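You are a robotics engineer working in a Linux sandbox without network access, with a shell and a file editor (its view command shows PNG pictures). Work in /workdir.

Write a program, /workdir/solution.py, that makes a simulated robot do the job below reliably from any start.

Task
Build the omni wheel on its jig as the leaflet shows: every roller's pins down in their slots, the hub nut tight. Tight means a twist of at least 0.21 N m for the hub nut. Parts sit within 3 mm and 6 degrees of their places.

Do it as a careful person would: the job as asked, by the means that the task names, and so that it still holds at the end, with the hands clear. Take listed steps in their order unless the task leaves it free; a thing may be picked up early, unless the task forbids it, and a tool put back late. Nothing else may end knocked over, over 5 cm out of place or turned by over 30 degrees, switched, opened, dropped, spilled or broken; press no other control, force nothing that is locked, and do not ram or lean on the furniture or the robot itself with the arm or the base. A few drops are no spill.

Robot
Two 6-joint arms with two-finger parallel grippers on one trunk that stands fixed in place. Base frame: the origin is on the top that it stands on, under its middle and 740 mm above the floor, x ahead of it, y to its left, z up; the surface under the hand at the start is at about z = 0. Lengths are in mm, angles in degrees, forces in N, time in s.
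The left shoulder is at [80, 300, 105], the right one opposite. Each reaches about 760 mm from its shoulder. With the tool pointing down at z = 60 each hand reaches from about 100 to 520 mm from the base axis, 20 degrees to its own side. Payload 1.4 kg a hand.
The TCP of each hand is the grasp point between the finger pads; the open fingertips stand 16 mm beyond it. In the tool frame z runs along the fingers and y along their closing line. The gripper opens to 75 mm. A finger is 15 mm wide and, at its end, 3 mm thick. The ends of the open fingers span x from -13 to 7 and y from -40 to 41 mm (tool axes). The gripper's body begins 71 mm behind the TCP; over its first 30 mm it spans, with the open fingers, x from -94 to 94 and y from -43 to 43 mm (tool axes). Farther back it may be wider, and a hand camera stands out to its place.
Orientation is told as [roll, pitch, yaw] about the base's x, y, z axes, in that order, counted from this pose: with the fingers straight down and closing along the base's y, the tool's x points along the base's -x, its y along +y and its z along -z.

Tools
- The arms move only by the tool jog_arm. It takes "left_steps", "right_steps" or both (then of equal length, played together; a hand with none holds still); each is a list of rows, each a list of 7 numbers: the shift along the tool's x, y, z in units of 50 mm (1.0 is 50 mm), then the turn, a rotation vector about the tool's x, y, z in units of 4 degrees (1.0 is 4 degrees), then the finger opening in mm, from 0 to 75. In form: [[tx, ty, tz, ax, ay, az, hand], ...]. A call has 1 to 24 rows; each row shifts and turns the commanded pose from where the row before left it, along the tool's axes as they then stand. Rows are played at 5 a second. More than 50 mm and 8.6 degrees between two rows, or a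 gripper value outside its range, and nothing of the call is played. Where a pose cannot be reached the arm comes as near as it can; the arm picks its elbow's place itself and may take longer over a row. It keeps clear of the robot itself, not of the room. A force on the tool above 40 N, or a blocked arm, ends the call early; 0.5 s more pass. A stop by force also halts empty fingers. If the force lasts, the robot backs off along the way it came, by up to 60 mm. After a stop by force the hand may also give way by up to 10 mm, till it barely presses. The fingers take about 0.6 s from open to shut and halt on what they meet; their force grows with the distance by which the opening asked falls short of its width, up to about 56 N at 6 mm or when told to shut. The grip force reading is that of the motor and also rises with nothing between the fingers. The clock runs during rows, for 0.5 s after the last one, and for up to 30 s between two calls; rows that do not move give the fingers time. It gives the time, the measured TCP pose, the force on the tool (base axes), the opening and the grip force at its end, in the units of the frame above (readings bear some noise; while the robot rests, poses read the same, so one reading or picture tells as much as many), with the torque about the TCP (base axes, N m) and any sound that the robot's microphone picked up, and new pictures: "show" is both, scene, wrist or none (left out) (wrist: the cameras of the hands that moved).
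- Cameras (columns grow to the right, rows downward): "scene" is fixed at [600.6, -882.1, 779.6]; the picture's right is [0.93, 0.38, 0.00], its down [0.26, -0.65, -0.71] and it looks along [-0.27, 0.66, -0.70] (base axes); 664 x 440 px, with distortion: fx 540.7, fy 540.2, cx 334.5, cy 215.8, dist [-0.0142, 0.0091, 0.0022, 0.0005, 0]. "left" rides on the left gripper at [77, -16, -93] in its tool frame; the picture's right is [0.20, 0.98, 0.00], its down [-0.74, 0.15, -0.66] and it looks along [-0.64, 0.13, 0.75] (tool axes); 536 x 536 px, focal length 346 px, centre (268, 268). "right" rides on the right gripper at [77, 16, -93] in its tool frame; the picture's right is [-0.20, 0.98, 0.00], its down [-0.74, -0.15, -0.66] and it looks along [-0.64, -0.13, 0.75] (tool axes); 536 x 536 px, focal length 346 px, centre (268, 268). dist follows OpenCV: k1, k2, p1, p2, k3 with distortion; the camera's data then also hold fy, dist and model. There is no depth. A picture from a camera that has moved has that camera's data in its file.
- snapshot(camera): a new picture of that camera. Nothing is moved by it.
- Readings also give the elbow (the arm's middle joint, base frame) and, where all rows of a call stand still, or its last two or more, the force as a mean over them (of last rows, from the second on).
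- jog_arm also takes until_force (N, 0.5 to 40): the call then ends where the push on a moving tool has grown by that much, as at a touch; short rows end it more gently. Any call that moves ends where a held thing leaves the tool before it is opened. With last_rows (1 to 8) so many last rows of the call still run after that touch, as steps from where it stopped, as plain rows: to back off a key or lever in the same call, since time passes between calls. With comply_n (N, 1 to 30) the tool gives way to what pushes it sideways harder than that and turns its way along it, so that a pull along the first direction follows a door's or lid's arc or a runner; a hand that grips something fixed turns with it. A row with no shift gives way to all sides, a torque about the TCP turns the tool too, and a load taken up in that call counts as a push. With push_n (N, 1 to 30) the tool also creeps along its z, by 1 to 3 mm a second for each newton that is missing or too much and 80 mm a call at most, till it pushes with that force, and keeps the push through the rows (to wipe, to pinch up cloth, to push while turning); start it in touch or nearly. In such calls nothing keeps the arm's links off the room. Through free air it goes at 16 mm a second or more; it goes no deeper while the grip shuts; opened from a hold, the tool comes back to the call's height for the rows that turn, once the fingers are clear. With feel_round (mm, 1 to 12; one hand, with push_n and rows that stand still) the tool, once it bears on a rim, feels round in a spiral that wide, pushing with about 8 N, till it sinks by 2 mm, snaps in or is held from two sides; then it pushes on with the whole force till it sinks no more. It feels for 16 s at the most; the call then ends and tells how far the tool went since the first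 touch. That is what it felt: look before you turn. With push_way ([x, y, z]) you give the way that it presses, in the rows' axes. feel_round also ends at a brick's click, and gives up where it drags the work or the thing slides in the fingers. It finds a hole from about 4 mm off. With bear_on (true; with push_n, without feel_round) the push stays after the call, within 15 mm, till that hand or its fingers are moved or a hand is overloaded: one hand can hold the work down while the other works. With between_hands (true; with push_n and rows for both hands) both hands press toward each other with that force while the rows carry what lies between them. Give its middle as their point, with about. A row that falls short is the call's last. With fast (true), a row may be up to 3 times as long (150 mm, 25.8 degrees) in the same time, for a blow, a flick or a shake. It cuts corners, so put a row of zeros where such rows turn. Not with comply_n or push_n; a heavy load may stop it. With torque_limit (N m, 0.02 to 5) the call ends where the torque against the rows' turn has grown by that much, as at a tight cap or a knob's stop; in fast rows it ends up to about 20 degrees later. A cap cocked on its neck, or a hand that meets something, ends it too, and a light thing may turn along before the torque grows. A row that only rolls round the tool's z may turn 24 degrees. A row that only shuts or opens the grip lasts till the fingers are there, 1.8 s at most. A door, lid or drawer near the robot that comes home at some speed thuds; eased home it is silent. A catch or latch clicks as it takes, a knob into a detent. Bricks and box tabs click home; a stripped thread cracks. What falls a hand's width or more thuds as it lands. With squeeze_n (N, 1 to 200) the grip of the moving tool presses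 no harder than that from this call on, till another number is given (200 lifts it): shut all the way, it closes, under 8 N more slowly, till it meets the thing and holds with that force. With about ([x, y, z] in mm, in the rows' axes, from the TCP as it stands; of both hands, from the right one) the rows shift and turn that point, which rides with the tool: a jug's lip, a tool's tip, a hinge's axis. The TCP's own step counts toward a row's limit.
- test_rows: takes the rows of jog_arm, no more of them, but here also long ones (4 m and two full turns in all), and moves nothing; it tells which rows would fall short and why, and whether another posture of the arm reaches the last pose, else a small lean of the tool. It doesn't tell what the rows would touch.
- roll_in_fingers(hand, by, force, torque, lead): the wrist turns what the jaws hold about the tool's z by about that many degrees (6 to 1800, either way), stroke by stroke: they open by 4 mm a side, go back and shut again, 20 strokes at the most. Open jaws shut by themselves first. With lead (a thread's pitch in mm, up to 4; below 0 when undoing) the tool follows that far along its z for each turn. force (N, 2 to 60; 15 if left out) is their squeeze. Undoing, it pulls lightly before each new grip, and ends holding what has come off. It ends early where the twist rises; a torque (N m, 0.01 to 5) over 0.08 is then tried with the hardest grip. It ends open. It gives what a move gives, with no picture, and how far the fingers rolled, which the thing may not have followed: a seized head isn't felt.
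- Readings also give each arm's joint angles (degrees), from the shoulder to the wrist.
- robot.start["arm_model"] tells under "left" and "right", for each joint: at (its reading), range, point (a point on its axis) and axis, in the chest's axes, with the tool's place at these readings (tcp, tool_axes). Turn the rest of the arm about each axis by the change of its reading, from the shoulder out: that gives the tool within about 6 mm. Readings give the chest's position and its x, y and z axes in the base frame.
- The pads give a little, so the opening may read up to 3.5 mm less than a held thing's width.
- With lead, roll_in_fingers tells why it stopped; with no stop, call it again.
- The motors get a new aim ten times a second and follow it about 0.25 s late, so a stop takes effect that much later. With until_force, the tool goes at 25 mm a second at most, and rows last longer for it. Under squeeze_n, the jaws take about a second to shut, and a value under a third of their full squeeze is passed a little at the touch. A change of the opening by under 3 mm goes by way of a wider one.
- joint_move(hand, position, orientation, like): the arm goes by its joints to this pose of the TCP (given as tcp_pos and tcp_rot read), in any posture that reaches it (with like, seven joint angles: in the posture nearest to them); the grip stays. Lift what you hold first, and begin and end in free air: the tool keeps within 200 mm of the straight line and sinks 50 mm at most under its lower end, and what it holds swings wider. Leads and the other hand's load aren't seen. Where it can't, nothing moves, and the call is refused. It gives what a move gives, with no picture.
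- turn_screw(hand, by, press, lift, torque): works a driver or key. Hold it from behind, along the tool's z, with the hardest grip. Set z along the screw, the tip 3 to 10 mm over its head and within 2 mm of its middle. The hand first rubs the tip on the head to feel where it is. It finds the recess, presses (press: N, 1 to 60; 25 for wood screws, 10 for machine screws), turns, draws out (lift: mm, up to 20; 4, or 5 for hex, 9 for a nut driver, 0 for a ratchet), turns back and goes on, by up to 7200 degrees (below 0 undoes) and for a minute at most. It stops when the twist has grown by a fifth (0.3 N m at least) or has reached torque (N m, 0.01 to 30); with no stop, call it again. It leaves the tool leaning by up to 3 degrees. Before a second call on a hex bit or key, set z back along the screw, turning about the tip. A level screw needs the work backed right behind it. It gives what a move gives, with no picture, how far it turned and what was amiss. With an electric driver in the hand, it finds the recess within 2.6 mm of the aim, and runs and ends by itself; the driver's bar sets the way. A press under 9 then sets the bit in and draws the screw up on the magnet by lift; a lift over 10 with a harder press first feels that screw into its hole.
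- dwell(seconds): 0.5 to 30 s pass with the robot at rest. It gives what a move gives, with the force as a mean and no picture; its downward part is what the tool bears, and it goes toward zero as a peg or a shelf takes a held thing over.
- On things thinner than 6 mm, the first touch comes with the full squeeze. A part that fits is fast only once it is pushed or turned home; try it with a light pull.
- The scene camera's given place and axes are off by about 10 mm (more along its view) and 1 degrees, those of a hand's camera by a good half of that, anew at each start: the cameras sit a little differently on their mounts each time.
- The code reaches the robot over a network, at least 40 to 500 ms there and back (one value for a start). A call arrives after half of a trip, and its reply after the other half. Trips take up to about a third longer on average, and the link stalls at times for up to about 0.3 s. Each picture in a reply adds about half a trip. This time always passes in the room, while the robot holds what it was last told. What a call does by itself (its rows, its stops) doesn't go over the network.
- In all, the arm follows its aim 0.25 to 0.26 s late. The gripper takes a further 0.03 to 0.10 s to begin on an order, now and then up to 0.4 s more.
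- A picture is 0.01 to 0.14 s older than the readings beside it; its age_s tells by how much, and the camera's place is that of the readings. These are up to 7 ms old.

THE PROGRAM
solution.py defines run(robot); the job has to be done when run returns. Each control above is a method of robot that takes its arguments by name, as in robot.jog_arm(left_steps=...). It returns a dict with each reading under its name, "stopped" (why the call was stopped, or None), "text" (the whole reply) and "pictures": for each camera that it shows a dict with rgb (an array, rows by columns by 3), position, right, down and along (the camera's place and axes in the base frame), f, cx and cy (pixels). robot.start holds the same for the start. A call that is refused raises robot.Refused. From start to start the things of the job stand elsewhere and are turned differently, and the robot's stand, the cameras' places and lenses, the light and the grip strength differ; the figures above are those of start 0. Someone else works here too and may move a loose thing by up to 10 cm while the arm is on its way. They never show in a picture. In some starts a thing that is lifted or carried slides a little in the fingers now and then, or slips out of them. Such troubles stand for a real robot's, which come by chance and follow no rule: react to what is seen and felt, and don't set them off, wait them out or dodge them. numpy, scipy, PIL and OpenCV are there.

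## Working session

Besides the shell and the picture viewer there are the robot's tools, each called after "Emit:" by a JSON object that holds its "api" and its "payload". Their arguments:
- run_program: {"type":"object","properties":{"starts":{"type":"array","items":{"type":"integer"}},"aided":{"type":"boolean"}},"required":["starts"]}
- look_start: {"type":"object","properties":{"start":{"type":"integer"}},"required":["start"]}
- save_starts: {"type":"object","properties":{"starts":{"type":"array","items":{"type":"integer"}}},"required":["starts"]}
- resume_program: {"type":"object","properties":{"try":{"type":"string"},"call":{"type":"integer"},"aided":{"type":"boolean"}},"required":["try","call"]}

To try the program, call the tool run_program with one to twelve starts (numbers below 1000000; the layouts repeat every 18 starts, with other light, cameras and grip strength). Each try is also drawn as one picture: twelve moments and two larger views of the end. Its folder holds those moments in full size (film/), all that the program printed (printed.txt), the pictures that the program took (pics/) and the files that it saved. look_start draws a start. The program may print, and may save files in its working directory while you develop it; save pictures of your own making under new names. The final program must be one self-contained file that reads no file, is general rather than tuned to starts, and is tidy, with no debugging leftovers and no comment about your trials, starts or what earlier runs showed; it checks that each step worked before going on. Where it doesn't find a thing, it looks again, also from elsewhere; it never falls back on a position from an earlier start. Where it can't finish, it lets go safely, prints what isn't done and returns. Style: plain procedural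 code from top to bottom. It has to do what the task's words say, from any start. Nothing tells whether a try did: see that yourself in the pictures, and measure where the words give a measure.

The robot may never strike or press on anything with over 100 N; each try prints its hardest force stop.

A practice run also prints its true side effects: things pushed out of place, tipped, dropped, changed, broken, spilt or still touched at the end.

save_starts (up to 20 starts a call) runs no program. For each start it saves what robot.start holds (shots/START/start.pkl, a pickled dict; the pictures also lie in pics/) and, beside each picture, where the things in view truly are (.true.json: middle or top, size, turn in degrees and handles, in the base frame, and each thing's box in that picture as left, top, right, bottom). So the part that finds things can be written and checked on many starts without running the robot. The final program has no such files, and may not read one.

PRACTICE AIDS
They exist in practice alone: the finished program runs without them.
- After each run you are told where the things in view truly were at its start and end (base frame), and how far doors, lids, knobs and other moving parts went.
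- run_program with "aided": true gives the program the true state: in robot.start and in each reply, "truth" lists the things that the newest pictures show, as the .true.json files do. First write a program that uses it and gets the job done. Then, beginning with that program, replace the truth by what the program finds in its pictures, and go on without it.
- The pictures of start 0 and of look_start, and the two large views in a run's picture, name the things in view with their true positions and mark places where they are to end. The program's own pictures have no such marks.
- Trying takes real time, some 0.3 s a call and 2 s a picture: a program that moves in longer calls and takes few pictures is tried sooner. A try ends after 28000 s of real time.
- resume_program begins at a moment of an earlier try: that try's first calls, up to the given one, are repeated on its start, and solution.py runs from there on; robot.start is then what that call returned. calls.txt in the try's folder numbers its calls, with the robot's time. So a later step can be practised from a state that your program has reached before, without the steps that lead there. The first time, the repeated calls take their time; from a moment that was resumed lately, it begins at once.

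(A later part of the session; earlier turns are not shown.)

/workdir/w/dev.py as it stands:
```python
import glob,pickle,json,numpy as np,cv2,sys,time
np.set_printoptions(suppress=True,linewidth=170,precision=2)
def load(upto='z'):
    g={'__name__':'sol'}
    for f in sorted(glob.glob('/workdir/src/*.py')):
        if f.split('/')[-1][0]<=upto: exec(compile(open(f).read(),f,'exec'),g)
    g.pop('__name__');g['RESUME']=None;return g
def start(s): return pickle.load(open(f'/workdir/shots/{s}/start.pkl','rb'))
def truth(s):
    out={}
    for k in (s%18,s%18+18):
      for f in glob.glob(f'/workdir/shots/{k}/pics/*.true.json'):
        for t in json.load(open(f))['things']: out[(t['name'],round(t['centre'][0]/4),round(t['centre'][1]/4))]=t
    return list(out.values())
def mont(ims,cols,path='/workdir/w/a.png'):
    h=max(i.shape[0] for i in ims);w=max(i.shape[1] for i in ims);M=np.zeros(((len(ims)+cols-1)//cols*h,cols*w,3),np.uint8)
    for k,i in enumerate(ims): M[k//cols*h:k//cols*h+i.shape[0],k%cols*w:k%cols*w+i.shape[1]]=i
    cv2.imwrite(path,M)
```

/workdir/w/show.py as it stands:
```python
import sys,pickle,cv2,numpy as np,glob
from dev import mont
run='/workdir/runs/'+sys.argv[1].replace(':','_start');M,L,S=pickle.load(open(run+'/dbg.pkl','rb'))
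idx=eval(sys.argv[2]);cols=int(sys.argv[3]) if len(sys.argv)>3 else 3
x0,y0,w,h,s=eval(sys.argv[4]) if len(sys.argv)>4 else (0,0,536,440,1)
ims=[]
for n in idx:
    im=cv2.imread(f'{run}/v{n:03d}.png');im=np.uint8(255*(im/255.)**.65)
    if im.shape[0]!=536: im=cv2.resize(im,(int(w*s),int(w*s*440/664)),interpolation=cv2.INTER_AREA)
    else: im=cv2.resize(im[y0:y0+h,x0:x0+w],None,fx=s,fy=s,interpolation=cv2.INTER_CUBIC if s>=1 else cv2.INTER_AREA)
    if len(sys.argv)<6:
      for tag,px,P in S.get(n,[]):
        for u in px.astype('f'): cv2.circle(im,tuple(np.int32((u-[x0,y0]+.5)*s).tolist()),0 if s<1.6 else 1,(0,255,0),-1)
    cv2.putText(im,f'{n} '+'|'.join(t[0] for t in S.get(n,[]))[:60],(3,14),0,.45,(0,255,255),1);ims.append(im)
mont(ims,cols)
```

```bash
cd /workdir/runs; awk '{n=substr($3,2)+0} n>=156' 016_start28/log.txt | grep -v CHECKP | cut -c1-170 | head -120
```

```text
 580.4 c380 p156    miss [ 0.0 -0.5 11.3 -0.1 -0.1  0.2] held [-1.2 -0.2 28.9] wheel [374.1 111.6   1.4  -0.0  -0.5   9.9] [-0.9 -0.4 -0.2] 33.30
 583.4 c381 p156   sink 0 1
 583.4 c382 p157    miss [-0.0  0.0  1.2 -1.3  0.8  0.1] held [-1.1 -0.2 28.9] wheel [374.1 111.6   1.4  -0.0  -0.5   9.9] [-0.6  0.2  0.1] 33.30
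 587.1 c385 p158 IN PLACE cover [ 0.3  0.0  0.6  0.0 -0.1  0.1]
 587.1 c385 p158 IN PLACE cover [ 0.3  0.0  0.6  0.0 -0.1  0.1]
 587.1 c385 p158 STRAYS cover []
 587.1 c385 p158 IN PLACE cover [ 0.3  0.0  0.6  0.0 -0.1  0.1]
 587.1 c385 p158 park left [ 70.0 -18.0 110.0  78.0   0.0  80.0] True
 592.9 c386 p158 travel right [ 42.0  -7.0 114.0  81.0  -1.0 -14.0] 1
 595.8 c388 p159 PLAN nut inf [ 177.8 -202.3   -3.6] 0
 595.8 c388 p159 park right [ 10.0 -18.0 110.0  78.0   0.0   0.0] True
 598.9 c390 p160 RELAY inf [400.0 224.0   0.0]
 598.9 c390 p160 NOPLAN
 598.9 c390 p160 travel right [ 40.0  -4.0 112.0  80.0  -0.0   0.0] 1
 603.7 c392 p161 PLAN nut 5.14 [ 178.4 -202.4   -3.0] 0
 603.7 c392 p161 park right [ 10.0 -18.0 110.0  78.0   0.0   0.0] True
 606.5 c393 p161 park right [ 10.0 -28.0  90.0  68.0   0.0 -80.0] True
 610.4 c394 p161 travel left [-77.0  57.0  33.0  75.0  -1.0  -5.0] 8
 623.9 c398 p162 take: not where it was
 623.9 c398 p162 PLAN nut 5.30 [ 170.7 -219.8    5.4] 0
 623.9 c398 p162 travel left [-78.0  51.0  44.0  65.0  -2.0  -6.0] 1
 626.1 c400 p163 take nut [  2.4   1.0 -36.5  -0.2   0.7   0.1] at [ 171.4 -219.2    5.9] [-0.0 -0.0  1.0]
 628.2 c402 p164 take nut [ -9.1  -0.8 -12.8   0.0  -0.9  -0.1] at [ 171.7 -218.5    5.1] [-0.0 -0.0  1.0]
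 633.4 c405 p164 take settled [-0.2  0.5  1.3 -0.0  0.2  0.2] [-78.0  54.8  46.5  58.9  -1.9  -5.7]
 636.9 c408 p165 held 28.20 [ 0.7  0.1 -1.9 -0.5 -1.9  0.0]
 636.9 c408 p165 travel left [-31.0  13.0  85.0  64.0   2.0   7.0] 4
 639.9 c409 p165 STOP stopped in row 9 (left hand): the held thing left the tool; the commanded pose is now the measured one [] 0.00 [ 0.3  0.0 -0.2]
 639.9 c409 p165 PUT ASIDE False
 643.3 c413 p167 travel left [-21.0   8.0  90.0  75.0   1.0 -98.0] 1
 650.0 c416 p168 IN PLACE nut [-5.0 -8.2 10.6  1.1 -1.5 -0.0]
 650.0 c416 p168 STRAYS nut [array([ -5.2,  -7.2, 110.3,   0.2,  -1.7,   0.0])]
 650.0 c416 p168 IN PLACE nut [-5.0 -8.2 10.6  1.1 -1.5 -0.0]
 650.0 c416 p168 park left [ 70.0 -18.0 110.0  78.0   0.0 -80.0] True
 654.5 c417 p168 travel right [ 79.0  16.0  87.0  77.0   0.0 -15.0] 1
 658.1 c419 p169 PLAN nut 1.62 [370.3 101.4 110.3] 0
 658.1 c419 p169 park right [ 10.0 -18.0 110.0  78.0   0.0   0.0] True
 662.2 c420 p169 travel left [ -27.0   18.0   73.0   88.0   -1.0 -109.0] 1
 666.4 c422 p170 take nut [ -2.0   4.9 -43.8   1.4  -0.7   0.1] at [373.4  96.6 110.1] [0.1 0.0 1.0]
 668.9 c424 p171 take nut [ -1.0   0.2 -12.8  -0.3  -0.5  -0.0] at [373.9  94.8 104.8] [0.0 0.0 1.0]
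 672.6 c426 p171 take settled [ 0.5 -0.5  0.2  0.1 -0.3  0.1] [ -26.8   18.9   82.6   78.3   -0.2 -109.1]
 675.4 c427 p171 take: not held 0.00
 678.8 c429 p171 travel left [ -26.0    9.0   94.0   69.0    1.0 -101.0] 1
 680.9 c431 p172 park left [ 70.0 -18.0 110.0  78.0   0.0 -80.0] True
 685.2 c433 p173 travel right [ 84.0   4.0 103.0  81.0  -0.0   0.0] 1
 688.9 c435 p174 PLAN nut 2.08 [  76.5 -105.8   -3.2] 0
 688.9 c435 p174 park right [ 10.0 -18.0 110.0  78.0   0.0   0.0] True
 692.8 c436 p174 park right [ 50.0 -28.0  90.0  68.0   0.0 -80.0] True
 697.6 c437 p174 travel left [-93.0  37.0  68.0  75.0  -0.0  51.0] 4
 710.2 c441 p175 take nut [  5.4 -11.4 -46.7   0.3  -0.0  -0.0] at [  77.8 -118.1    2.0] [-0.0 -0.0  1.0]
 712.7 c443 p176 take nut [ 0.0  0.3 -9.0  0.0 -0.1  0.0] at [  77.2 -118.6    1.6] [-0.0 -0.0  1.0]
 714.0 c444 p176 STOP None ['left hand out of reach, approached as far as the arm can'] 45.90 [-0.3  0.7  0.0]
 714.8 c445 p176 STOP None ['left hand out of reach, approached as far as the arm can'] 45.90 [0.7 1.1 0.4]
 715.6 c446 p176 STOP None ['left hand out of reach, approached as far as the arm can'] 45.90 [0.2 1.0 0.0]
 716.4 c447 p176 STOP None ['left hand out of reach, approached as far as the arm can'] 45.90 [ 0.5  0.8 -0.3]
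 716.4 c447 p176 take settled [-0.5 -1.5  8.8 -0.3  0.1 -0.1] [-92.5  41.6  69.5  68.6   0.1  51.6]
 719.8 c450 p177 held 29.00 [-0.7  0.4 -6.4  1.5 -1.8  0.0]
 719.8 c450 p177 travel left [ -24.0   16.0   82.0   81.0    1.0 -106.0] 4
 731.1 c452 p177  line up 22.50 [0.0 0.0 0.0 0.0 0.0 0.0]
 731.1 c453 p178    miss [-1.9  1.2 20.6  0.6 -0.9 -0.0] held [ 2.5  0.1 25.1] wheel [374.1 109.5   1.2  -0.8  -0.3  10.4] [-0.3 -0.4 -0.8] 29.00
 733.9 c455 p179    miss [ 1.5  0.0 18.6 -0.0 -2.2  0.4] held [ 2.2  0.0 25.5] wheel [373.6 108.8   1.3  -0.7  -0.3  10.3] [ 1.0 -0.6  0.5] 29.00
 736.8 c457 p180    miss [ 1.0  0.5 21.3 -0.6 -1.9  0.2] held [ 2.3  0.0 25.3] wheel [373.6 107.8   1.6  -0.8  -0.3  10.2] [ 0.4  0.5 -0.3] 29.00
 739.7 c459 p181    miss [-0.4 -0.1 21.7 -2.8 -1.1 -0.0] held [ 3.0 -0.2 24.5] wheel [373.0 108.1   1.4  -0.7  -0.3  10.2] [ 0.1 -0.1 -0.9] 29.00
 741.6 c461 p182    miss [-0.5  0.5 19.7  2.2 -1.4  0.0] held [ 2.5  0.1 25.2] wheel [373.1 109.3   1.2  -0.6  -0.2  10.3] [-0.4 -0.2 -0.8] 29.00
 743.5 c463 p183    miss [ 1.7  2.4 19.0  1.2 -0.2  0.1] held [ 2.4  0.1 25.2] wheel [373.6 109.3   1.3  -0.7  -0.2  10.3] [-1.8  1.1 -1.8] 29.00
 746.4 c465 p184    miss [ 0.5  0.0 21.2  0.7  0.1  0.1] held [ 2.3  0.3 25.4] wheel [373.9 108.7   1.5  -0.7  -0.3  10.3] [ 0.3  0.4 -1.3] 29.00
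 749.3 c466 p184   sink 14.00 1
 749.3 c467 p185    miss [ 0.4  0.3 12.2  1.9 -0.7  0.1] held [ 2.0  0.2 25.6] wheel [373.8 109.4   1.1  -0.6  -0.3  10.4] [-0.6  0.1 -1.1] 29.00
 752.3 c468 p185   sink 7.00 1
 752.3 c469 p186    miss [-0.4 -0.1  6.2  2.9 -0.8  0.2] held [ 2.2  0.3 25.3] wheel [373.3 108.9   1.3  -0.7  -0.2  10.3] [-0.2 -0.3 -0.1] 29.00
 755.8 c472 p187 IN PLACE nut [ 0.0 -0.7 -1.9  2.4 -0.5  0.0]
 755.8 c472 p187 IN PLACE nut [ 0.0 -0.7 -1.9  2.4 -0.5  0.0]
 755.8 c472 p187 STRAYS nut []
 755.8 c472 p187 IN PLACE nut [ 0.0 -0.7 -1.9  2.4 -0.5  0.0]
 755.8 c472 p187 strokes left [   2.1    0.0   19.9   -0.0 -175.0   -0.0] 60.00 192
 755.8 c472 p187 park right [ 20.0 -18.0 110.0  78.0   0.0 -80.0] True
 759.3 c473 p187 travel left [-27.0  21.0  73.0  87.0  -5.0 -97.0] 1
 761.1 c475 p188 nut None [373.3 109.1   1.0  -0.6  -0.2  10.2]
 761.1 c475 p188 IN PLACE nut [-0.5 -1.8 -1.5 -2.3  1.3  0.0]
 766.6 c478 p188 regrip [-0.3  0.1 -1.3  0.3 -0.5  0.2] 28.60
 774.0 c480 p188 turned False -0.00 28.60 [  0.8  -0.4  -0.2  -0.4   0.2 168.2]
 775.4 c482 p189 nut None [373.9 111.7   1.1   0.1  -0.2  10.0]
 775.4 c482 p189 IN PLACE nut [-0.2 -0.8 -4.1 -1.2  1.1  0.0]
 783.1 c485 p190 nut None [373.3 109.6   0.4  -0.5  -0.2  10.3]
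 783.1 c485 p190 IN PLACE nut [ 0.4 -0.5 -3.1  1.0 -0.8  0.0]
 786.5 c487 p190 regrip [-0.8 -0.4 -0.3  0.1  0.2  0.0] 29.00
 793.9 c489 p190 turned False -0.03 29.00 [  2.4  -0.4   0.3   0.0   0.8 168.1]
 802.5 c493 p191 nut None [371.9 108.6   0.4  -0.3  -0.1  10.0]
 802.5 c493 p191 IN PLACE nut [ 0.5 -0.1 -3.0  0.8 -0.7  0.0]
 804.3 c494 p191 regrip [ 0.8 -0.1 -0.6  0.1  0.0  0.2] 28.20
 811.4 c496 p191 turned False -0.03 28.20 [  3.1  -1.3  -0.1  -0.1   0.8 168.2]
 820.2 c500 p192 nut None [372.7 109.6   0.6  -0.5  -0.1  10.3]
 820.2 c500 p192 IN PLACE nut [ 0.6 -0.9 -3.3  0.9 -1.1 -0.0]
 825.4 c503 p192 regrip [-0.9 -0.6 -0.1 -0.1 -0.6  0.2] 29.00
 832.8 c505 p192 turned False -0.02 29.00 [  1.3  -0.0  -0.1   0.4   0.5 168.1]
 841.3 c509 p193 nut None [371.7 109.6   0.6  -0.4  -0.0  10.1]
 841.3 c509 p193 IN PLACE nut [ 0.7  0.0 -3.1  0.8 -0.8  0.0]
 843.5 c510 p193 regrip [-0.7 -0.6 -0.2  0.0  0.1  0.2] 28.80
 851.1 c512 p193 turned False 0.01 28.70 [  2.3  -1.4   0.2  -0.1   0.9 168.2]
 859.9 c516 p194 nut None [372.0 109.4   0.7  -0.4  -0.2   9.9]
 859.9 c516 p194 IN PLACE nut [ 0.9 -0.3 -3.6  1.3 -1.1 -0.0]
 861.9 c517 p194 regrip [-0.9 -0.5  0.3  0.0 -0.0  0.3] 28.80
 869.3 c519 p194 turned False 0.00 28.80 [  2.2  -1.5   0.8  -0.3   0.8 168.3]
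 877.9 c523 p195 nut None [372.1 109.5   0.2  -0.5  -0.1  10.0]
 877.9 c523 p195 IN PLACE nut [ 0.8 -0.8 -3.2  0.9 -0.9  0.0]
 882.8 c526 p195 regrip [-0.1 -0.4  0.3 -0.4 -0.8  0.0] 29.00
 890.2 c528 p195 turned False -0.00 29.00 [  1.5  -0.6   1.3   0.2   1.0 168.2]
 898.8 c532 p196 nut None [372.3 109.8   0.5  -0.4  -0.1  10.0]
 898.8 c532 p196 IN PLACE nut [ 0.5  0.3 -3.5  1.4 -0.7  0.0]
 900.7 c533 p196 regrip [-0.9  0.3 -0.1 -0.1 -0.0 -0.2] 28.50
 908.3 c535 p196 turned False -0.03 28.50 [  2.0  -1.1   0.5  -0.3   0.4 168.2]
 916.9 c539 p197 nut None [371.5 109.6   0.4  -0.4  -0.0   9.8]
 916.9 c539 p197 IN PLACE nut [ 1.1 -0.1 -3.4  1.1 -1.1  0.0]
 918.9 c540 p197 regrip [-0.6 -1.1  0.5 -0.1 -0.0  0.2] 29.00
 926.2 c542 p197 turned False -0.03 29.00 [  2.2  -1.1   0.6  -0.3   0.9 168.0]
 934.8 c546 p198 nut None [372.2 109.4   0.4  -0.4  -0.1   9.8]
 934.8 c546 p198 IN PLACE nut [-0.2 -0.6 -3.0  0.9 -0.3 -0.0]
 937.1 c547 p198 regrip [-1.5 -0.3 -0.6  0.1  0.1  0.1] 28.80
 944.7 c549 p198 turned False -0.00 28.80 [  2.4  -0.8  -0.2  -0.5   0.5 168.3]
 953.2 c553 p199 nut None [372.1 109.5   0.6  -0.5  -0.1   9.7]
 953.2 c553 p199 IN PLACE nut [ 1.1  0.2 -3.4  0.9 -1.1  0.0]
```

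```bash
cd /workdir/w; python3 show.py 016:28 "[163,165,168,175,176,177,186,187,200]" 3 "(110,0,320,320,1.4)"; sed -n 140,384p ../src/c_see.py
```

```text
            pull = to_step(inverse(guess) @ pose) / np.square(sigma)
            pose = pose @ from_step(-np.linalg.solve((jacobian * weight) @ jacobian.T + np.diag(1 / np.square(sigma)),
                                                     (jacobian * weight) @ miss + pull))
        share = np.mean(found & (np.abs(miss) < 0.9))
    return pose, share


def slide(view, outline, pose, reach, yaws=(0,)):
    """Shifts a pose across the picture, by up to so many pixels, to where most edges run its way."""
    dx, dy = (cv2.Sobel(view['tones'], -1, *order) / 8 for order in ((1, 0), (0, 1)))
    maps = np.array([cv2.GaussianBlur(np.minimum(np.linalg.norm(dx * np.cos(a) + dy * np.sin(a), axis=2), 10), (0, 0), 1.5)
                     for a in np.arange(6, dtype=np.float32) * np.pi / 6])
    maps = np.pad(maps - maps.mean(0), ((0, 0), (reach, reach), (reach, reach)))
    eye, best = view['pose'][:3, 3], (-np.inf, pose)
    for yaw, farther in zip(*grid(yaws, (-0.03, 0, 0.03) if reach > 12 else (0,))):
        trial = shift(*farther * (pose[:3, 3] - eye)) @ pose @ turn(2, yaw)
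        points, pixels, normals = drawn(view, trial, outline)
        if len(points) < 12:
            continue
        kinds = np.round(np.arctan2(normals[:, 1], normals[:, 0]) / np.pi * 6).astype(int) % 6
        marks = list(zip(kinds, np.round(pixels).astype(int)))[::len(points) // 250 + 1]
        score = sum(maps[k, y:y + 2 * reach + 1, x:x + 2 * reach + 1] for k, (x, y) in marks) / len(marks)
        if score.max() > best[0]:
            offset = np.array(np.unravel_index(score.argmax(), score.shape))[::-1] - reach
            depth = (carry(trial, points).mean(0) - eye) @ view['pose'][:3, 2]
            best = score.max(), shift(*view['pose'][:3, :2] @ (offset * depth / view['focal'])) @ trial
    return best[1]


def shape_edges(kind):
    """Points and tangents along the fixed edges of a shape, and a bitmap of each of its prisms."""
    if kind not in WORLD['edges']:
        lines, bitmaps = [], []
        for corners, z0, z1, shown in SHAPES[kind]:
            after = np.roll(corners, -1, 0)
            sharp = np.maximum(np.hypot(*corners.T), np.hypot(*after.T)) > (20 if 'u' in shown or len(corners) > 48 else 0)
            for letters, z in (('b', z0), ('th', z1)):
                if set(letters) & set(shown):
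                    lines += list(zip(at_height(corners[sharp], z), at_height(after[sharp], z)))
            if 'u' in shown:
                bend = (unit(after - corners) * unit(corners - np.roll(corners, 1, 0))).sum(1) < 0.8
                lines += list(zip(at_height(corners[bend & sharp], z0), at_height(corners[bend & sharp], z1)))
            bitmap = cv2.fillPoly(np.zeros((640, 640), np.uint8), [np.int32(corners * 5 + 320.5)], 1)
            bitmaps.append((cv2.erode(bitmap, np.ones((3, 3), np.uint8)), z0, z1))
        points = [np.linspace(a, b, int(np.linalg.norm(b - a) / 1.8) + 3)[1:-1] for a, b in lines]
        tangents = [np.tile(unit(b - a), (len(p), 1)) for (a, b), p in zip(lines, points)]
        WORLD['edges'][kind] = np.vstack(points), np.vstack(tangents), bitmaps
    return WORLD['edges'][kind]


def unhidden(kind, points, eye):
    """Which points the eye sees past the shape; all in the shape's frame."""
    seen, rays = np.ones(len(points), bool), eye - points
    for bitmap, z0, z1 in shape_edges(kind)[2]:
        if z1 > z0:
            part = (np.linspace(z0 + 0.15, z1 - 0.15, int(min(z1 - z0, 12)) + 3)[:, None] - points[:, 2]) / rays[:, 2]
            cell = np.clip((points[:, :2] + part[..., None] * rays[:, :2]) * 5 + 320.5, 0, 639).astype(int)
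            seen &= ~((part > 0.001) & (bitmap[cell[..., 1], cell[..., 0]] > 0)).any(0)
    return seen


def shape_outline(view, kind, screens=()):
    """Gives for a pose the edges of a plate or the nut that neither it, rollers nor the screens hide."""
    covered = cv2.dilate(view['orange'], np.ones((7, 7), np.uint8))

    def outline(pose):
        eye = (inverse(pose) @ view['pose'])[:3, 3]
        points, tangents, _ = shape_edges(kind)
        for corners, z0, z1, shown in SHAPES[kind]:
            if 's' in shown:
                radius = corners[0, 0]
                angle, side, z = np.arctan2(eye[1], eye[0]), *grid((-1, 1), np.arange(z0 + 1.5, z1 - 1, 1.5))
                angle = angle + side * np.arccos(min(radius / np.hypot(*eye[:2]), 1))
                points = np.vstack([points, np.c_[radius * np.cos(angle), radius * np.sin(angle), z]])
                tangents = np.vstack([tangents, np.tile([0, 0, 1], (len(z), 1))])
        seen = unhidden(kind, points, eye)
        if kind != 'nut':
            seen &= sample(covered, project(view, carry(pose, points)))[0] < 0.5
        for other, place in screens:
            seen &= unhidden(other, carry(inverse(place) @ pose, points), (inverse(place) @ view['pose'])[:3, 3])
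        return points[seen], tangents[seen]
    return outline


def roller_outline(view, bare=False):
    """Gives for a pose the outline of a roller's barrel; of a bare one also the underside of its near end."""
    def outline(pose):
        eye = (inverse(pose) @ view['pose'])[:3, 3]
        x = np.linspace(1.5 - BARREL_HALF, BARREL_HALF - 1.5, 22)
        slope = -2 * (BARREL - BARREL_END) * x / BARREL_HALF ** 2
        radius, facing = BARREL + slope * x / 2, np.arctan2(eye[2], eye[1])
        width = np.arccos(np.clip((radius + slope * (eye[0] - x)) / np.hypot(*eye[1:]), -1, 1))
        curves = [np.c_[x, radius * np.cos(facing + s * width), radius * np.sin(facing + s * width)] for s in (-1, 1)]
        for end, side in [(-1, 0), (1, 0)] + [(np.sign(eye[0]), np.pi)] * bool(bare and abs(eye[0]) > 2 * BARREL_HALF):
            arc = facing + side + np.linspace(-1.1, 1.1, 14)
            curves.append(np.c_[np.full(14, end * BARREL_HALF), BARREL_END * np.cos(arc), BARREL_END * np.sin(arc)])
        points, tangents = np.vstack(curves), np.vstack([np.gradient(c, axis=0) for c in curves])
        outward = np.sign((np.cross(tangents, eye - points) * points).sum(1))
        return points, -unit(tangents) * outward[:, None]
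    return outline


# ---------------------------------------------------------------- the hand cameras

FINGER_EDGES = np.array([[[7.1, 2.7, 16], [7.2, 7.5, -11.7]], [[7.2, 7.5, -11.7], [7.4, 26.3, -57.3]],
                         [[-5.6, -0.3, 13.9], [-51.2, 2.3, -37.4]]])


def find_eye(view, tool, opening):
    """Where the hand's camera really sits in the tool's frame, from the fingers in its picture."""
    ends = np.vstack([(FINGER_EDGES + [0, opening / 2, 0]) * [1, side, 1] for side in (-1, 1)])
    eye = inverse(tool) @ view['pose']
    points = carry(inverse(eye), np.vstack([np.linspace(a, b, 26)[3:-3] for a, b in ends]))
    tangents = np.repeat(unit(ends[:, 1] - ends[:, 0]), 20, 0) @ eye[:3, :3]
    dx, dy = (cv2.Sobel(view['tones'], -1, *order) / 8 for order in ((1, 0), (0, 1)))
    strength = cv2.GaussianBlur(np.minimum(np.sqrt((dx ** 2 + dy ** 2).sum(2)), 14), (0, 0), 2)
    steps = np.arange(-15, 15.1, 1.25)
    trials = view['pose'] @ shift(*grid(steps, steps, steps))
    score = sample(strength, project(view, carry(trials, points))).mean(1)
    fits = [fit(view, view['tones'], lambda _: (points, tangents), view['pose'], [6, 6, 6, 0.4, 0.4, 0.4],
                (6, 4, 2, 2), trials[k]) for k in np.argsort(-score)[:16:4]]
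    pose, share = max(fits, key=lambda f: f[1])
    return eye @ inverse(pose) @ view['pose'], share


def hand_view(picture, hand):
    """The view of a hand's camera, placed by the arm's posture, with its gripper masked."""
    arm, tool = ARM[hand], tool_now(hand)
    view = make_view(picture, arm['gain'], tool @ arm['eye'], hand)
    view['tool'] = tool
    tip = [[7.3, -0.5, 17], [7.3, 3, 17], [-6, -0.5, 15], [-6, 3, 15]]
    knee = [[7.3, -0.5, -12], [7.3, 7.8, -12], [-29, -0.5, -12], [-29, 7.8, -12]]
    root = [[7.3, -0.5, -62], [7.3, 29, -62], [-72, 2, -62], [-72, 29, -62]]
    hulls = [(np.array(part) + [0, arm['opening'] / 2, 0]) * [1, side, 1] for part in (tip + knee, knee + root) for side in (-1, 1)]
    hulls.append(np.stack(grid((-96, 12), (-60, 60), (-63, -90)), 1))
    for hull in hulls:
        cv2.fillConvexPoly(view['hidden'], cv2.convexHull(np.int32(project(view, carry(tool, hull)))), 1)
    view['hidden'] = cv2.dilate(view['hidden'], np.ones((5, 5), np.uint8))
    return view


# ---------------------------------------------------------------- searching the bench

def match(view, centre, reach, step, marks, yaws):
    """Best places for a pattern of marks (map, height, points, weight) near a centre: (score, pose)."""
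    pad = int(max(np.hypot(*mark[2].T).max() for mark in marks) / step) + 2
    count = int(reach / step)
    x, y = np.meshgrid(*(c + np.arange(-count - pad, count + pad + 1) * step for c in centre[:2]))
    score = np.zeros((len(yaws), 2 * count + 1, 2 * count + 1), np.float32)
    for name, z, points, weight in marks:
        signed = (2 * view[name] - 1) * (view['hidden'] == 0)
        top = sample(np.float32(signed), project(view, np.dstack([x, y, np.full(x.shape, z)])))
        for k, yaw in enumerate(yaws):
            cells = np.round(points @ turn(2, yaw)[:2, :2].T / step).astype(int) + pad
            kernel = np.zeros((2 * pad + 1, 2 * pad + 1), np.float32)
            np.add.at(kernel, (cells[:, 1], cells[:, 0]), weight / len(points))
            score[k] += cv2.matchTemplate(top, kernel, cv2.TM_CCORR)
    best, found = score.max(0) / sum(abs(mark[3]) for mark in marks), []
    for _ in range(5):
        row, column = np.unravel_index(best.argmax(), best.shape)
        place = shift(x[row + pad, column + pad], y[row + pad, column + pad], 0)
        found.append((best.max(), place @ turn(2, yaws[score[:, row, column].argmax()])))
        cv2.circle(best, (int(column), int(row)), int(50 / step), -1, -1)
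    return found


def star_points():
    """Points on a plate's spokes, and points between them."""
    points = np.stack(grid(np.arange(-66, 67, 2), np.arange(-66, 67, 2)), 1)
    depth = np.array([cv2.pointPolygonTest(np.float32(star(False)), (x, y), True) for x, y in points])
    return points[depth > 1], points[(depth < -4) & (np.hypot(*points.T) < 62)]


def plate_marks(kind):
    spokes, between = star_points()
    if kind == 'hub':
        return [('dark', 52, spokes, 1), ('dark', 50, between, -0.7), ('bench', 8, ring(45, 40), -0.7),
                ('bench', 0, ring(88, 40), 0.3)]
    if kind == 'cover':
        return [('dark', 6, spokes, 1), ('bench', 4, between, 1)]
    return [('light', 20, spokes, 1), ('light', 8, spokes @ turn(2, 36)[:2, :2], 0.5), ('bench', 10, ring(76, 40), 1)]


def find_on_top(view, kind, centre, z, reach):
    """Likely poses of the hub or a plate that lies at this height, over other parts."""
    colour, top = ('light', z + 20) if kind == 'middle' else ('dark', z + (52 if kind == 'hub' else 6))
    spokes, between = star_points()
    found = match(view, centre, reach, 2.0, [(colour, top, spokes, 1), (colour, top, between, -0.6)], np.arange(0, 72, 4))
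    return [shift(0, 0, z) @ pose for score, pose in found[:2] if score > 0.25]


def on_bench(view, poses, z):
    """Which of these places are in reach and in plain sight, in front of the wall and the leaflet."""
    points = at_height(np.array([pose[:2, 3] for pose in poses]), z)
    near = np.min([np.linalg.norm(points[:, :2] - BASE[hand], axis=1) for hand in HANDS], 0) < 860
    return near & in_sight(view, points) & ~behind(view['pose'][:3, 3], points, room_solids())


def find_plates(view, kind, centre, reach):
    """Likely places of the hub or a plate, the best first."""
    step = 2.0 if view['hand'] else 3.0
    found = match(view, centre, reach, step, plate_marks(kind), np.arange(0, 72, 6))
    free = on_bench(view, [pose for _, pose in found], 50 if kind == 'hub' else 12)
    return [(score, pose) for (score, pose), ok in zip(found, free) if ok and score > (0.35 if view['hand'] else 0.55)]


def patches(view, kind, z):
    """Places at this height of the patches that have the colour and about the size of a roller or the nut."""
    colour, area, most = (view['orange'], 700, 6) if kind == 'roller' else (view['brass'], 800, 2)
    mask = np.uint8(colour * view.get('unexplained', 1) > 0.5)
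    mask = cv2.morphologyEx(mask, cv2.MORPH_CLOSE, np.ones((3, 3) if view['hand'] else (1, 1), np.uint8))
    _, _, stats, centres = cv2.connectedComponentsWithStats(mask, connectivity=4)
    found = []
    for pixels, centre in zip(stats[1:, cv2.CC_STAT_AREA], centres[1:]):
        point = ray_to(view, centre, z)
        depth = (point - view['pose'][:3, 3]) @ view['pose'][:3, 2]
        if pixels > 10 and 0.22 < pixels * (depth / view['focal'][0]) ** 2 / area < most:
            found.append(shift(*point))
    return found


def find_blobs(view, kind):
    """Places on the bench where a roller or the nut may lie."""
    z = IN_HOLDER if kind == 'roller' else 10
    found = [place for place in patches(view, kind, z)
             if sample(view['bench'], project(view, at_height(ring(55, 24) + place[:2, 3], 0)), 0.5).mean() > 0.15]
    return [place for place, ok in zip(found, on_bench(view, found, z)) if ok] if found else []


def find_leaflet(view):
    """Score and pose of the leaflet: the middle of its front edge, y pointing to the wall."""
    blur = (2 * int(view['focal'][0] / 110) + 1,) * 2
    view['print'] = np.clip(cv2.blur(view['orange'], blur) * 5, 0, 1)
    view['ink'] = np.clip(cv2.blur(1 - np.maximum(view['light'], view['bench']), blur) * 2, 0, 1)
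    view['paper'] = cv2.dilate(view['light'], np.ones((3, 3), np.uint8))
    row, gutters = np.linspace(-195, 195, 27), [-198, -100, 0, 198]
    marks = [('bench', -25, row, 2), ('paper', 8, row, 1), ('paper', 115, row, 1), ('paper', 250, row[13:], 0.5),
             ('paper', 60, gutters, 0.7), ('paper', 175, gutters, 0.7), ('ink', 165, [-148, -50], 0.7),
             ('ink', 58, [-148, 48, 146], 1), ('print', 58, [48, 125, 170], 1.5), ('print', 170, [-50, 146], 1),
             ('print', 170, [-148, 48], -0.5), ('paper', 150, [-232, 232], -0.7), ('paper', 295, row, -0.5)]
    marks = [(name, max(z, 0), np.c_[x, np.full(len(x), 0.51 * z if z > 0 else z)], weight) for name, z, x, weight in marks]
    _, rough = match(view, (350, 0), 650, 9.0, marks, np.arange(0, 360, 4))[0]
    return match(view, rough[:2, 3], 40, 3.0, marks, heading(rough) + np.arange(-8, 9))[0]
```

View /workdir/w/a.png

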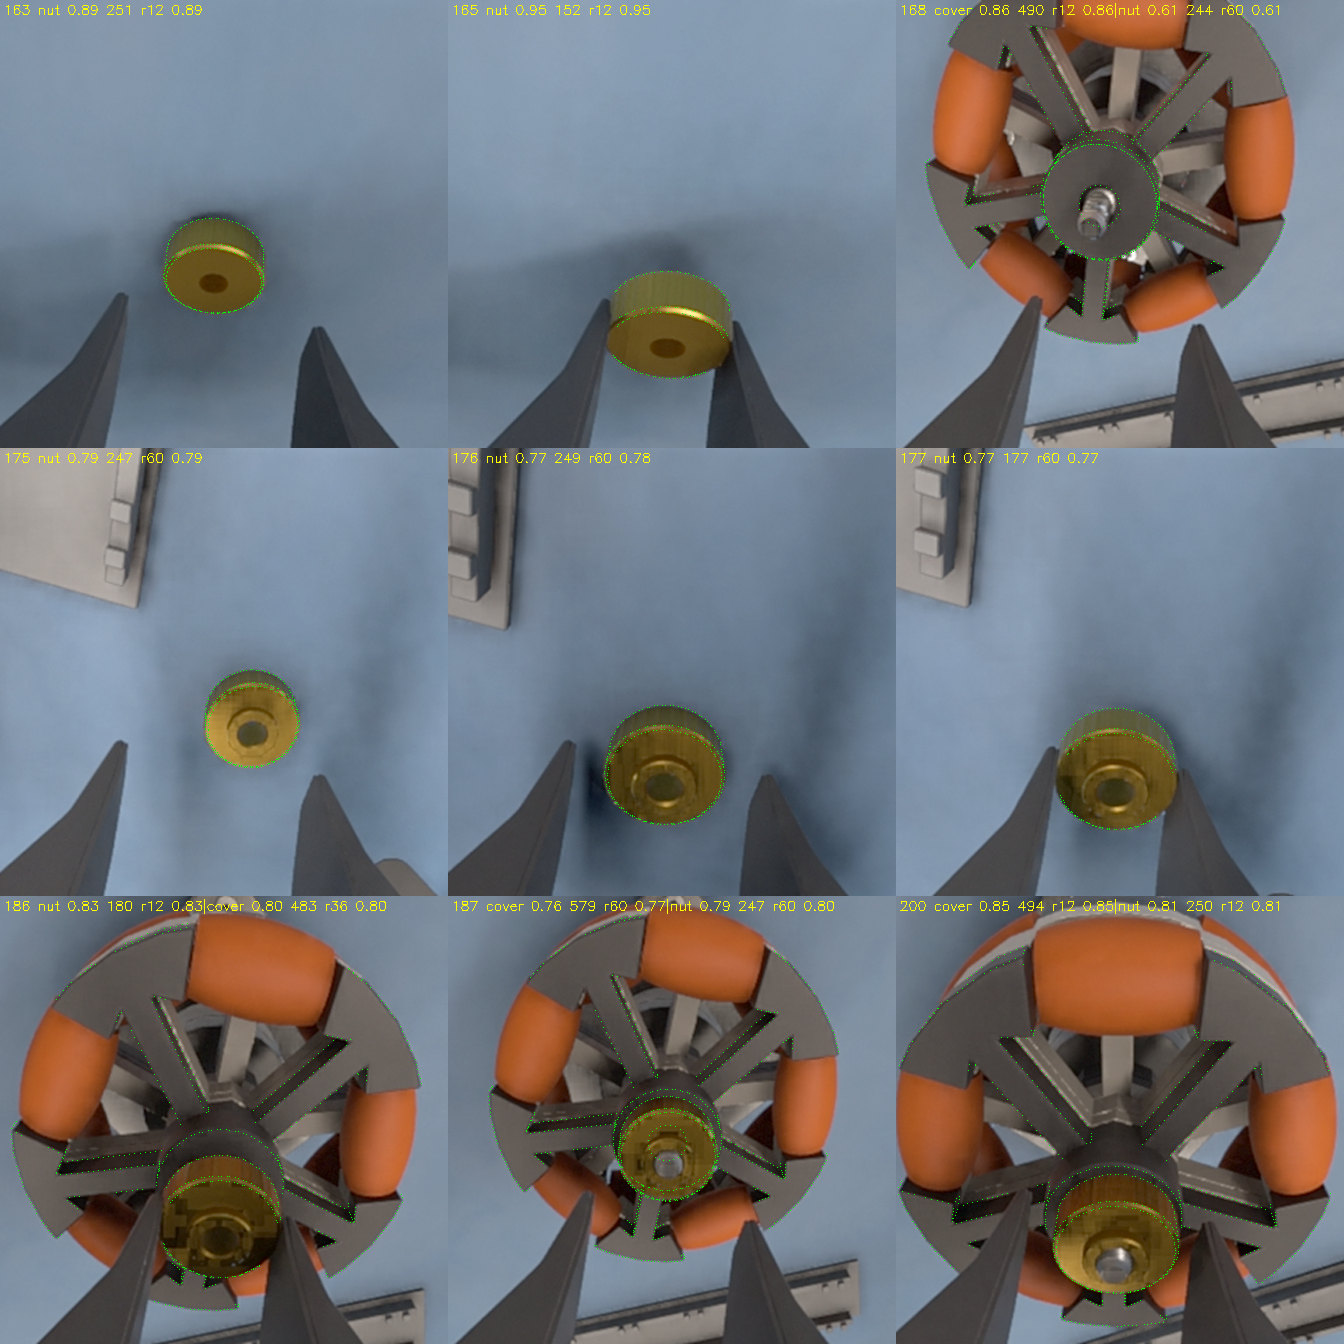

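```bash
cd /workdir/runs; f(){ awk -v a=$2 -v b=$3 '{n=substr($3,2)+0} n>=a && n<=b' 016_start$1/log.txt | grep -v -e CHECKP -e ' park ' | cut -c1-175; echo; }; f 25 76 88; f 30 64 70; f 30 102 106; f 29 145 150; f 33 72 84
```

```text
 309.5 c178 p76 PLAN middle 8.09 [559.8 187.7   0.4] 0
 309.5 c178 p76 travel left [-13.0  59.0  25.0  82.0  -1.0  -5.0] 1
 314.8 c180 p77 take middle [ -4.2  -0.4 -45.7  -0.2   0.1  -0.3] at [557.3 187.7  -0.3] [ 0.0 -0.0  1.0]
 317.5 c182 p78 take middle [ -4.5  -1.0 -11.1   0.1  -0.3   0.2] at [557.1 189.0  -0.7] [ 0.0 -0.0  1.0]
 323.3 c185 p78 take settled [-0.3  0.6 -0.7  0.7  0.1 -0.1] [-12.8  56.1  40.5  68.6  -1.9  -4.3]
 327.0 c188 p79 held 23.90 [-0.7 -0.3 -1.2 -0.4 -0.0  0.0]
 327.0 c188 p79 travel left [-31.0  22.0  68.0  75.0  -0.0   1.0] 3
 330.7 c189 p79 STOP stopped in row 13 (left hand): the held thing left the tool; the commanded pose is now the measured one [] 0.00 [ 2.8 -0.4  0.1]
 330.7 c189 p79 PUT ASIDE False
 334.3 c193 p81 IN PLACE middle [17.1 29.1  8.5  0.8 -0.9  6.0]
 334.3 c193 p81 travel left [-19.0  10.0  89.0  73.0   2.0 -97.0] 1
 340.4 c195 p82 IN PLACE middle [16.1 27.8  8.7  1.0 -0.8  6.0]
 340.4 c195 p82 STRAYS middle [array([-3.2, 32.1, 63.5,  0.9, -0.2, 42.0])]
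 340.4 c195 p82 IN PLACE middle [16.1 27.8  8.7  1.0 -0.8  6.0]
 340.4 c195 p82 travel left [ -24.0   10.0   82.0   79.0    1.0 -101.0] 1
 343.4 c197 p83 PLAN middle 4.34 [385.1 136.5  63.5] 0
 343.4 c197 p83 travel left [-27.0  21.0  73.0  77.0  -3.0 -13.0] 1
 348.2 c199 p84 take middle [ -4.5  -1.9 -51.0  -0.7  -0.3  -0.1] at [383.9 138.2  63.4] [0.0 0.0 1.0]
 350.9 c201 p85 take middle [ -1.8   0.7 -11.1  -0.1  -0.5   0.1] at [384.2 138.5  63.2] [0.0 0.0 1.0]
 358.3 c205 p85 take settled [0.7 1.9 3.4 0.6 0.7 0.0] [-25.8  21.1  82.6  67.4  -2.4 -12.5]
 362.6 c208 p86 held 24.90 [-0.5  0.7 -2.4 -0.5 -0.2  0.1]
 362.6 c208 p86 travel left [-30.0  29.0  58.0  84.0  -2.0 -11.0] 2
 365.4 c209 p86  line up 65.00 [0.0 0.0 0.0 0.0 0.0 0.0]
 365.4 c210 p87    miss [-1.8  0.9 62.6  0.3 -0.2  0.3] held [ 8.1 -0.1 42.5] wheel [389.0 105.5   0.2  -0.2   0.8   4.7] [ 0.4  0.5 -1.3] 24.90
 368.6 c212 p88    miss [-0.6 -1.2 64.8  0.0 -0.1 -0.4] held [ 8.1 -0.1 42.5] wheel [389.9 106.4   0.0  -0.2   0.3   5.0] [-0.5  0.6 -1.3] 24.90

 310.0 c159 p64 take middle [ -1.1   2.3 -45.3  -0.0   0.0   0.0] at [321.6  18.1   2.7] [0.0 0.0 1.0]
 313.0 c161 p65 take middle [-0.1 -0.4 -8.5 -0.1  0.1  0.1] at [320.6  19.3   2.7] [0.0 0.0 1.0]
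 318.9 c164 p65 take settled [ 0.1 -0.1  0.8 -0.1  0.9 -0.1] [ 50.4  29.0  85.5  52.2  -6.3 -21.4]
 322.8 c167 p66 held 24.80 [-0.2 -0.0 -1.2 -1.1 -0.5 -0.1]
 322.8 c167 p66 travel right [21.0 30.0 57.0 79.0  1.0  7.0] 2
 325.9 c168 p66 STOP stopped in row 9 (right hand): the held thing left the tool; the commanded pose is now the measured one [] 0.00 [0.4 1.4 0.7]
 325.9 c168 p66 PUT ASIDE False
 329.7 c172 p68 travel right [11.0 15.0 82.0 75.0 -1.0 98.0] 1
 336.0 c174 p69 travel right [21.0 22.0 62.0 80.0 -0.0 -1.0] 1
 341.6 c176 p70 STRAYS middle []
 341.6 c176 p70 travel right [11.0 15.0 82.0 75.0 -1.0 98.0] 1

 499.8 c252 p102 take roller [ -2.5  -2.3 -19.0  -0.1   0.1  -0.2] at [ 186.9 -278.9   27.7] [ 0.0 -0.0  1.0]
 504.1 c254 p102 take settled [-0.9  0.0  0.6 -0.1  0.1 -0.1] [-70.8  60.2  39.1  57.9   9.5 -79.9]
 507.7 c257 p103 held 20.70 [ 0.0  0.1  0.4 -0.1 -0.6 -0.7]
 507.7 c257 p103 travel left [-44.0  50.0  39.0  74.0   6.0 -89.0] 3
 516.5 c259 p103  line up 15.50 [0.0 0.0 0.0 0.0 0.0 0.0]
 516.5 c260 p104    miss [-1.6 -1.4 25.9  0.0  0.2 -0.2] held [-0.5 -0.0 12.0] wheel [ 435.2 -151.2   -0.1   -0.0    0.3   26.1] [-0.9  0.4 -0.3] 20.70
 516.5 c260 p104 PUT ASIDE True
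 524.5 c262 p104 travel left [-71.0  61.0  33.0  63.0   9.0 -80.0] 2

 567.7 c337 p145 take roller [  3.0  -1.0 -42.3  -0.2  -0.1   0.2] at [86.6 46.2 19.4] [-0.0  0.0  1.0]
 569.9 c339 p146 take roller [  3.0  -0.8 -20.9   0.3   0.3   0.3] at [85.6 45.2 18.7] [-0.0  0.0  1.0]
 578.9 c344 p146 take settled [-0.7  1.2 -0.0  0.2  1.1 -0.1] [-80.1  -5.6 131.9  41.4  16.7  50.1]
 582.3 c347 p147 held 20.80 [-1.9 -0.2  0.8 -0.1 -0.6  0.4]
 582.3 c347 p147 travel left [-60.0  50.0  37.0  73.0  -3.0   3.0] 3
 586.9 c348 p147  line up 15.50 [0.0 0.0 0.0 0.0 0.0 0.0]
 586.9 c349 p148    miss [ 2.0 -1.0 21.2 -0.0 -1.1 -0.8] held [-0.6  0.1  9.7] wheel [ 364.4 -109.6    0.4    0.4   -0.0   28.8] [-0.7  0.0 -0.6] 20.80
 586.9 c349 p148 PUT ASIDE True
 589.2 c350 p148 travel left [-80.0  -7.0 128.0  48.0  16.0  50.0] 3

 287.0 c179 p72 PLAN middle 9.76 [237.8 141.0   3.2] 0
 287.0 c179 p72 travel left [-40.0 -13.0 123.0  57.0   8.0  32.0] 1
 289.9 c181 p73 take middle [ -0.0   1.0 -44.4  -0.1  -0.2   0.4] at [239.7 140.0   4.3] [ 0.0 -0.0  1.0]
 292.2 c183 p74 take middle [ 0.0 -0.2 -6.3  0.1  0.3 -0.3] at [239.6 139.2   4.0] [ 0.0 -0.0  1.0]
 297.2 c186 p74 take settled [ 0.0  0.7 -0.6  0.9  1.1  0.0] [-41.5  -6.7 128.5  46.7   7.7  30.2]
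 300.5 c189 p75 held 24.00 [ 1.0  0.1  0.1  0.7 -1.4 -0.0]
 300.5 c189 p75 PUT ASIDE True
 302.4 c190 p75 travel left [-42.0  -8.0 124.0  52.0   8.0  30.0] 1
 312.2 c199 p79 travel left [-47.0  26.0  68.0  78.0  -1.0  98.0] 1
 316.4 c201 p80 travel left [-36.0  17.0  72.0  67.0   0.0   1.0] 1
 321.6 c203 p81 STRAYS middle []
 321.6 c203 p81 travel left [-27.0  22.0  73.0  76.0   1.0 -98.0] 1
 326.9 c205 p82 SEATED [ 1.3 -1.0 -2.0 -0.0 -2.8  0.9] 0.88
 326.9 c205 p82 SEATED [-0.2 -0.6 -0.8  0.0  1.5 -1.2] 0.83
 326.9 c205 p82 SEATED [-1.3 -1.0 -2.4  0.0  3.0 -0.5] 0.90
 326.9 c205 p82 SEATED [-0.0  0.1 -2.3  0.0  2.1 -0.4] 0.85
 326.9 c205 p82 SEATED [-0.3 -0.0  2.7 -0.0  1.3  0.4] 0.85
 326.9 c205 p82 STRAYS roller [array([ 13.8, -46.7,  57.3,   0.0,   4.4,  18.6])]
 326.9 c205 p82 travel left [-36.0  17.0  72.0  67.0   0.0   1.0] 1
 331.9 c207 p83 SEATED [ 0.6 -1.4  0.4  0.0  0.3 -1.2] 0.88
 331.9 c207 p83 SEATED [-1.1 -0.1 -0.2  0.0  1.9 -0.3] 0.94
 331.9 c207 p83 SEATED [-0.2 -0.9  3.1  0.0  0.3  0.7] 1.00
 331.9 c207 p83 SEATED [ 1.4  0.4  0.3  0.0 -1.8  0.5] 0.89
 331.9 c207 p83 SEATED [ 0.5 -0.5  0.3 -0.0 -0.5  0.2] 0.69
 331.9 c207 p83 STRAYS roller []
 331.9 c207 p83 travel left [-45.0  17.0  88.0  83.0   0.0  16.0] 1
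 334.8 c209 p84 PLAN middle 9.12 [235.6 140.3   3.0] 0
 334.8 c209 p84 travel left [-41.0 -13.0 124.0  57.0   8.0  31.0] 1
```

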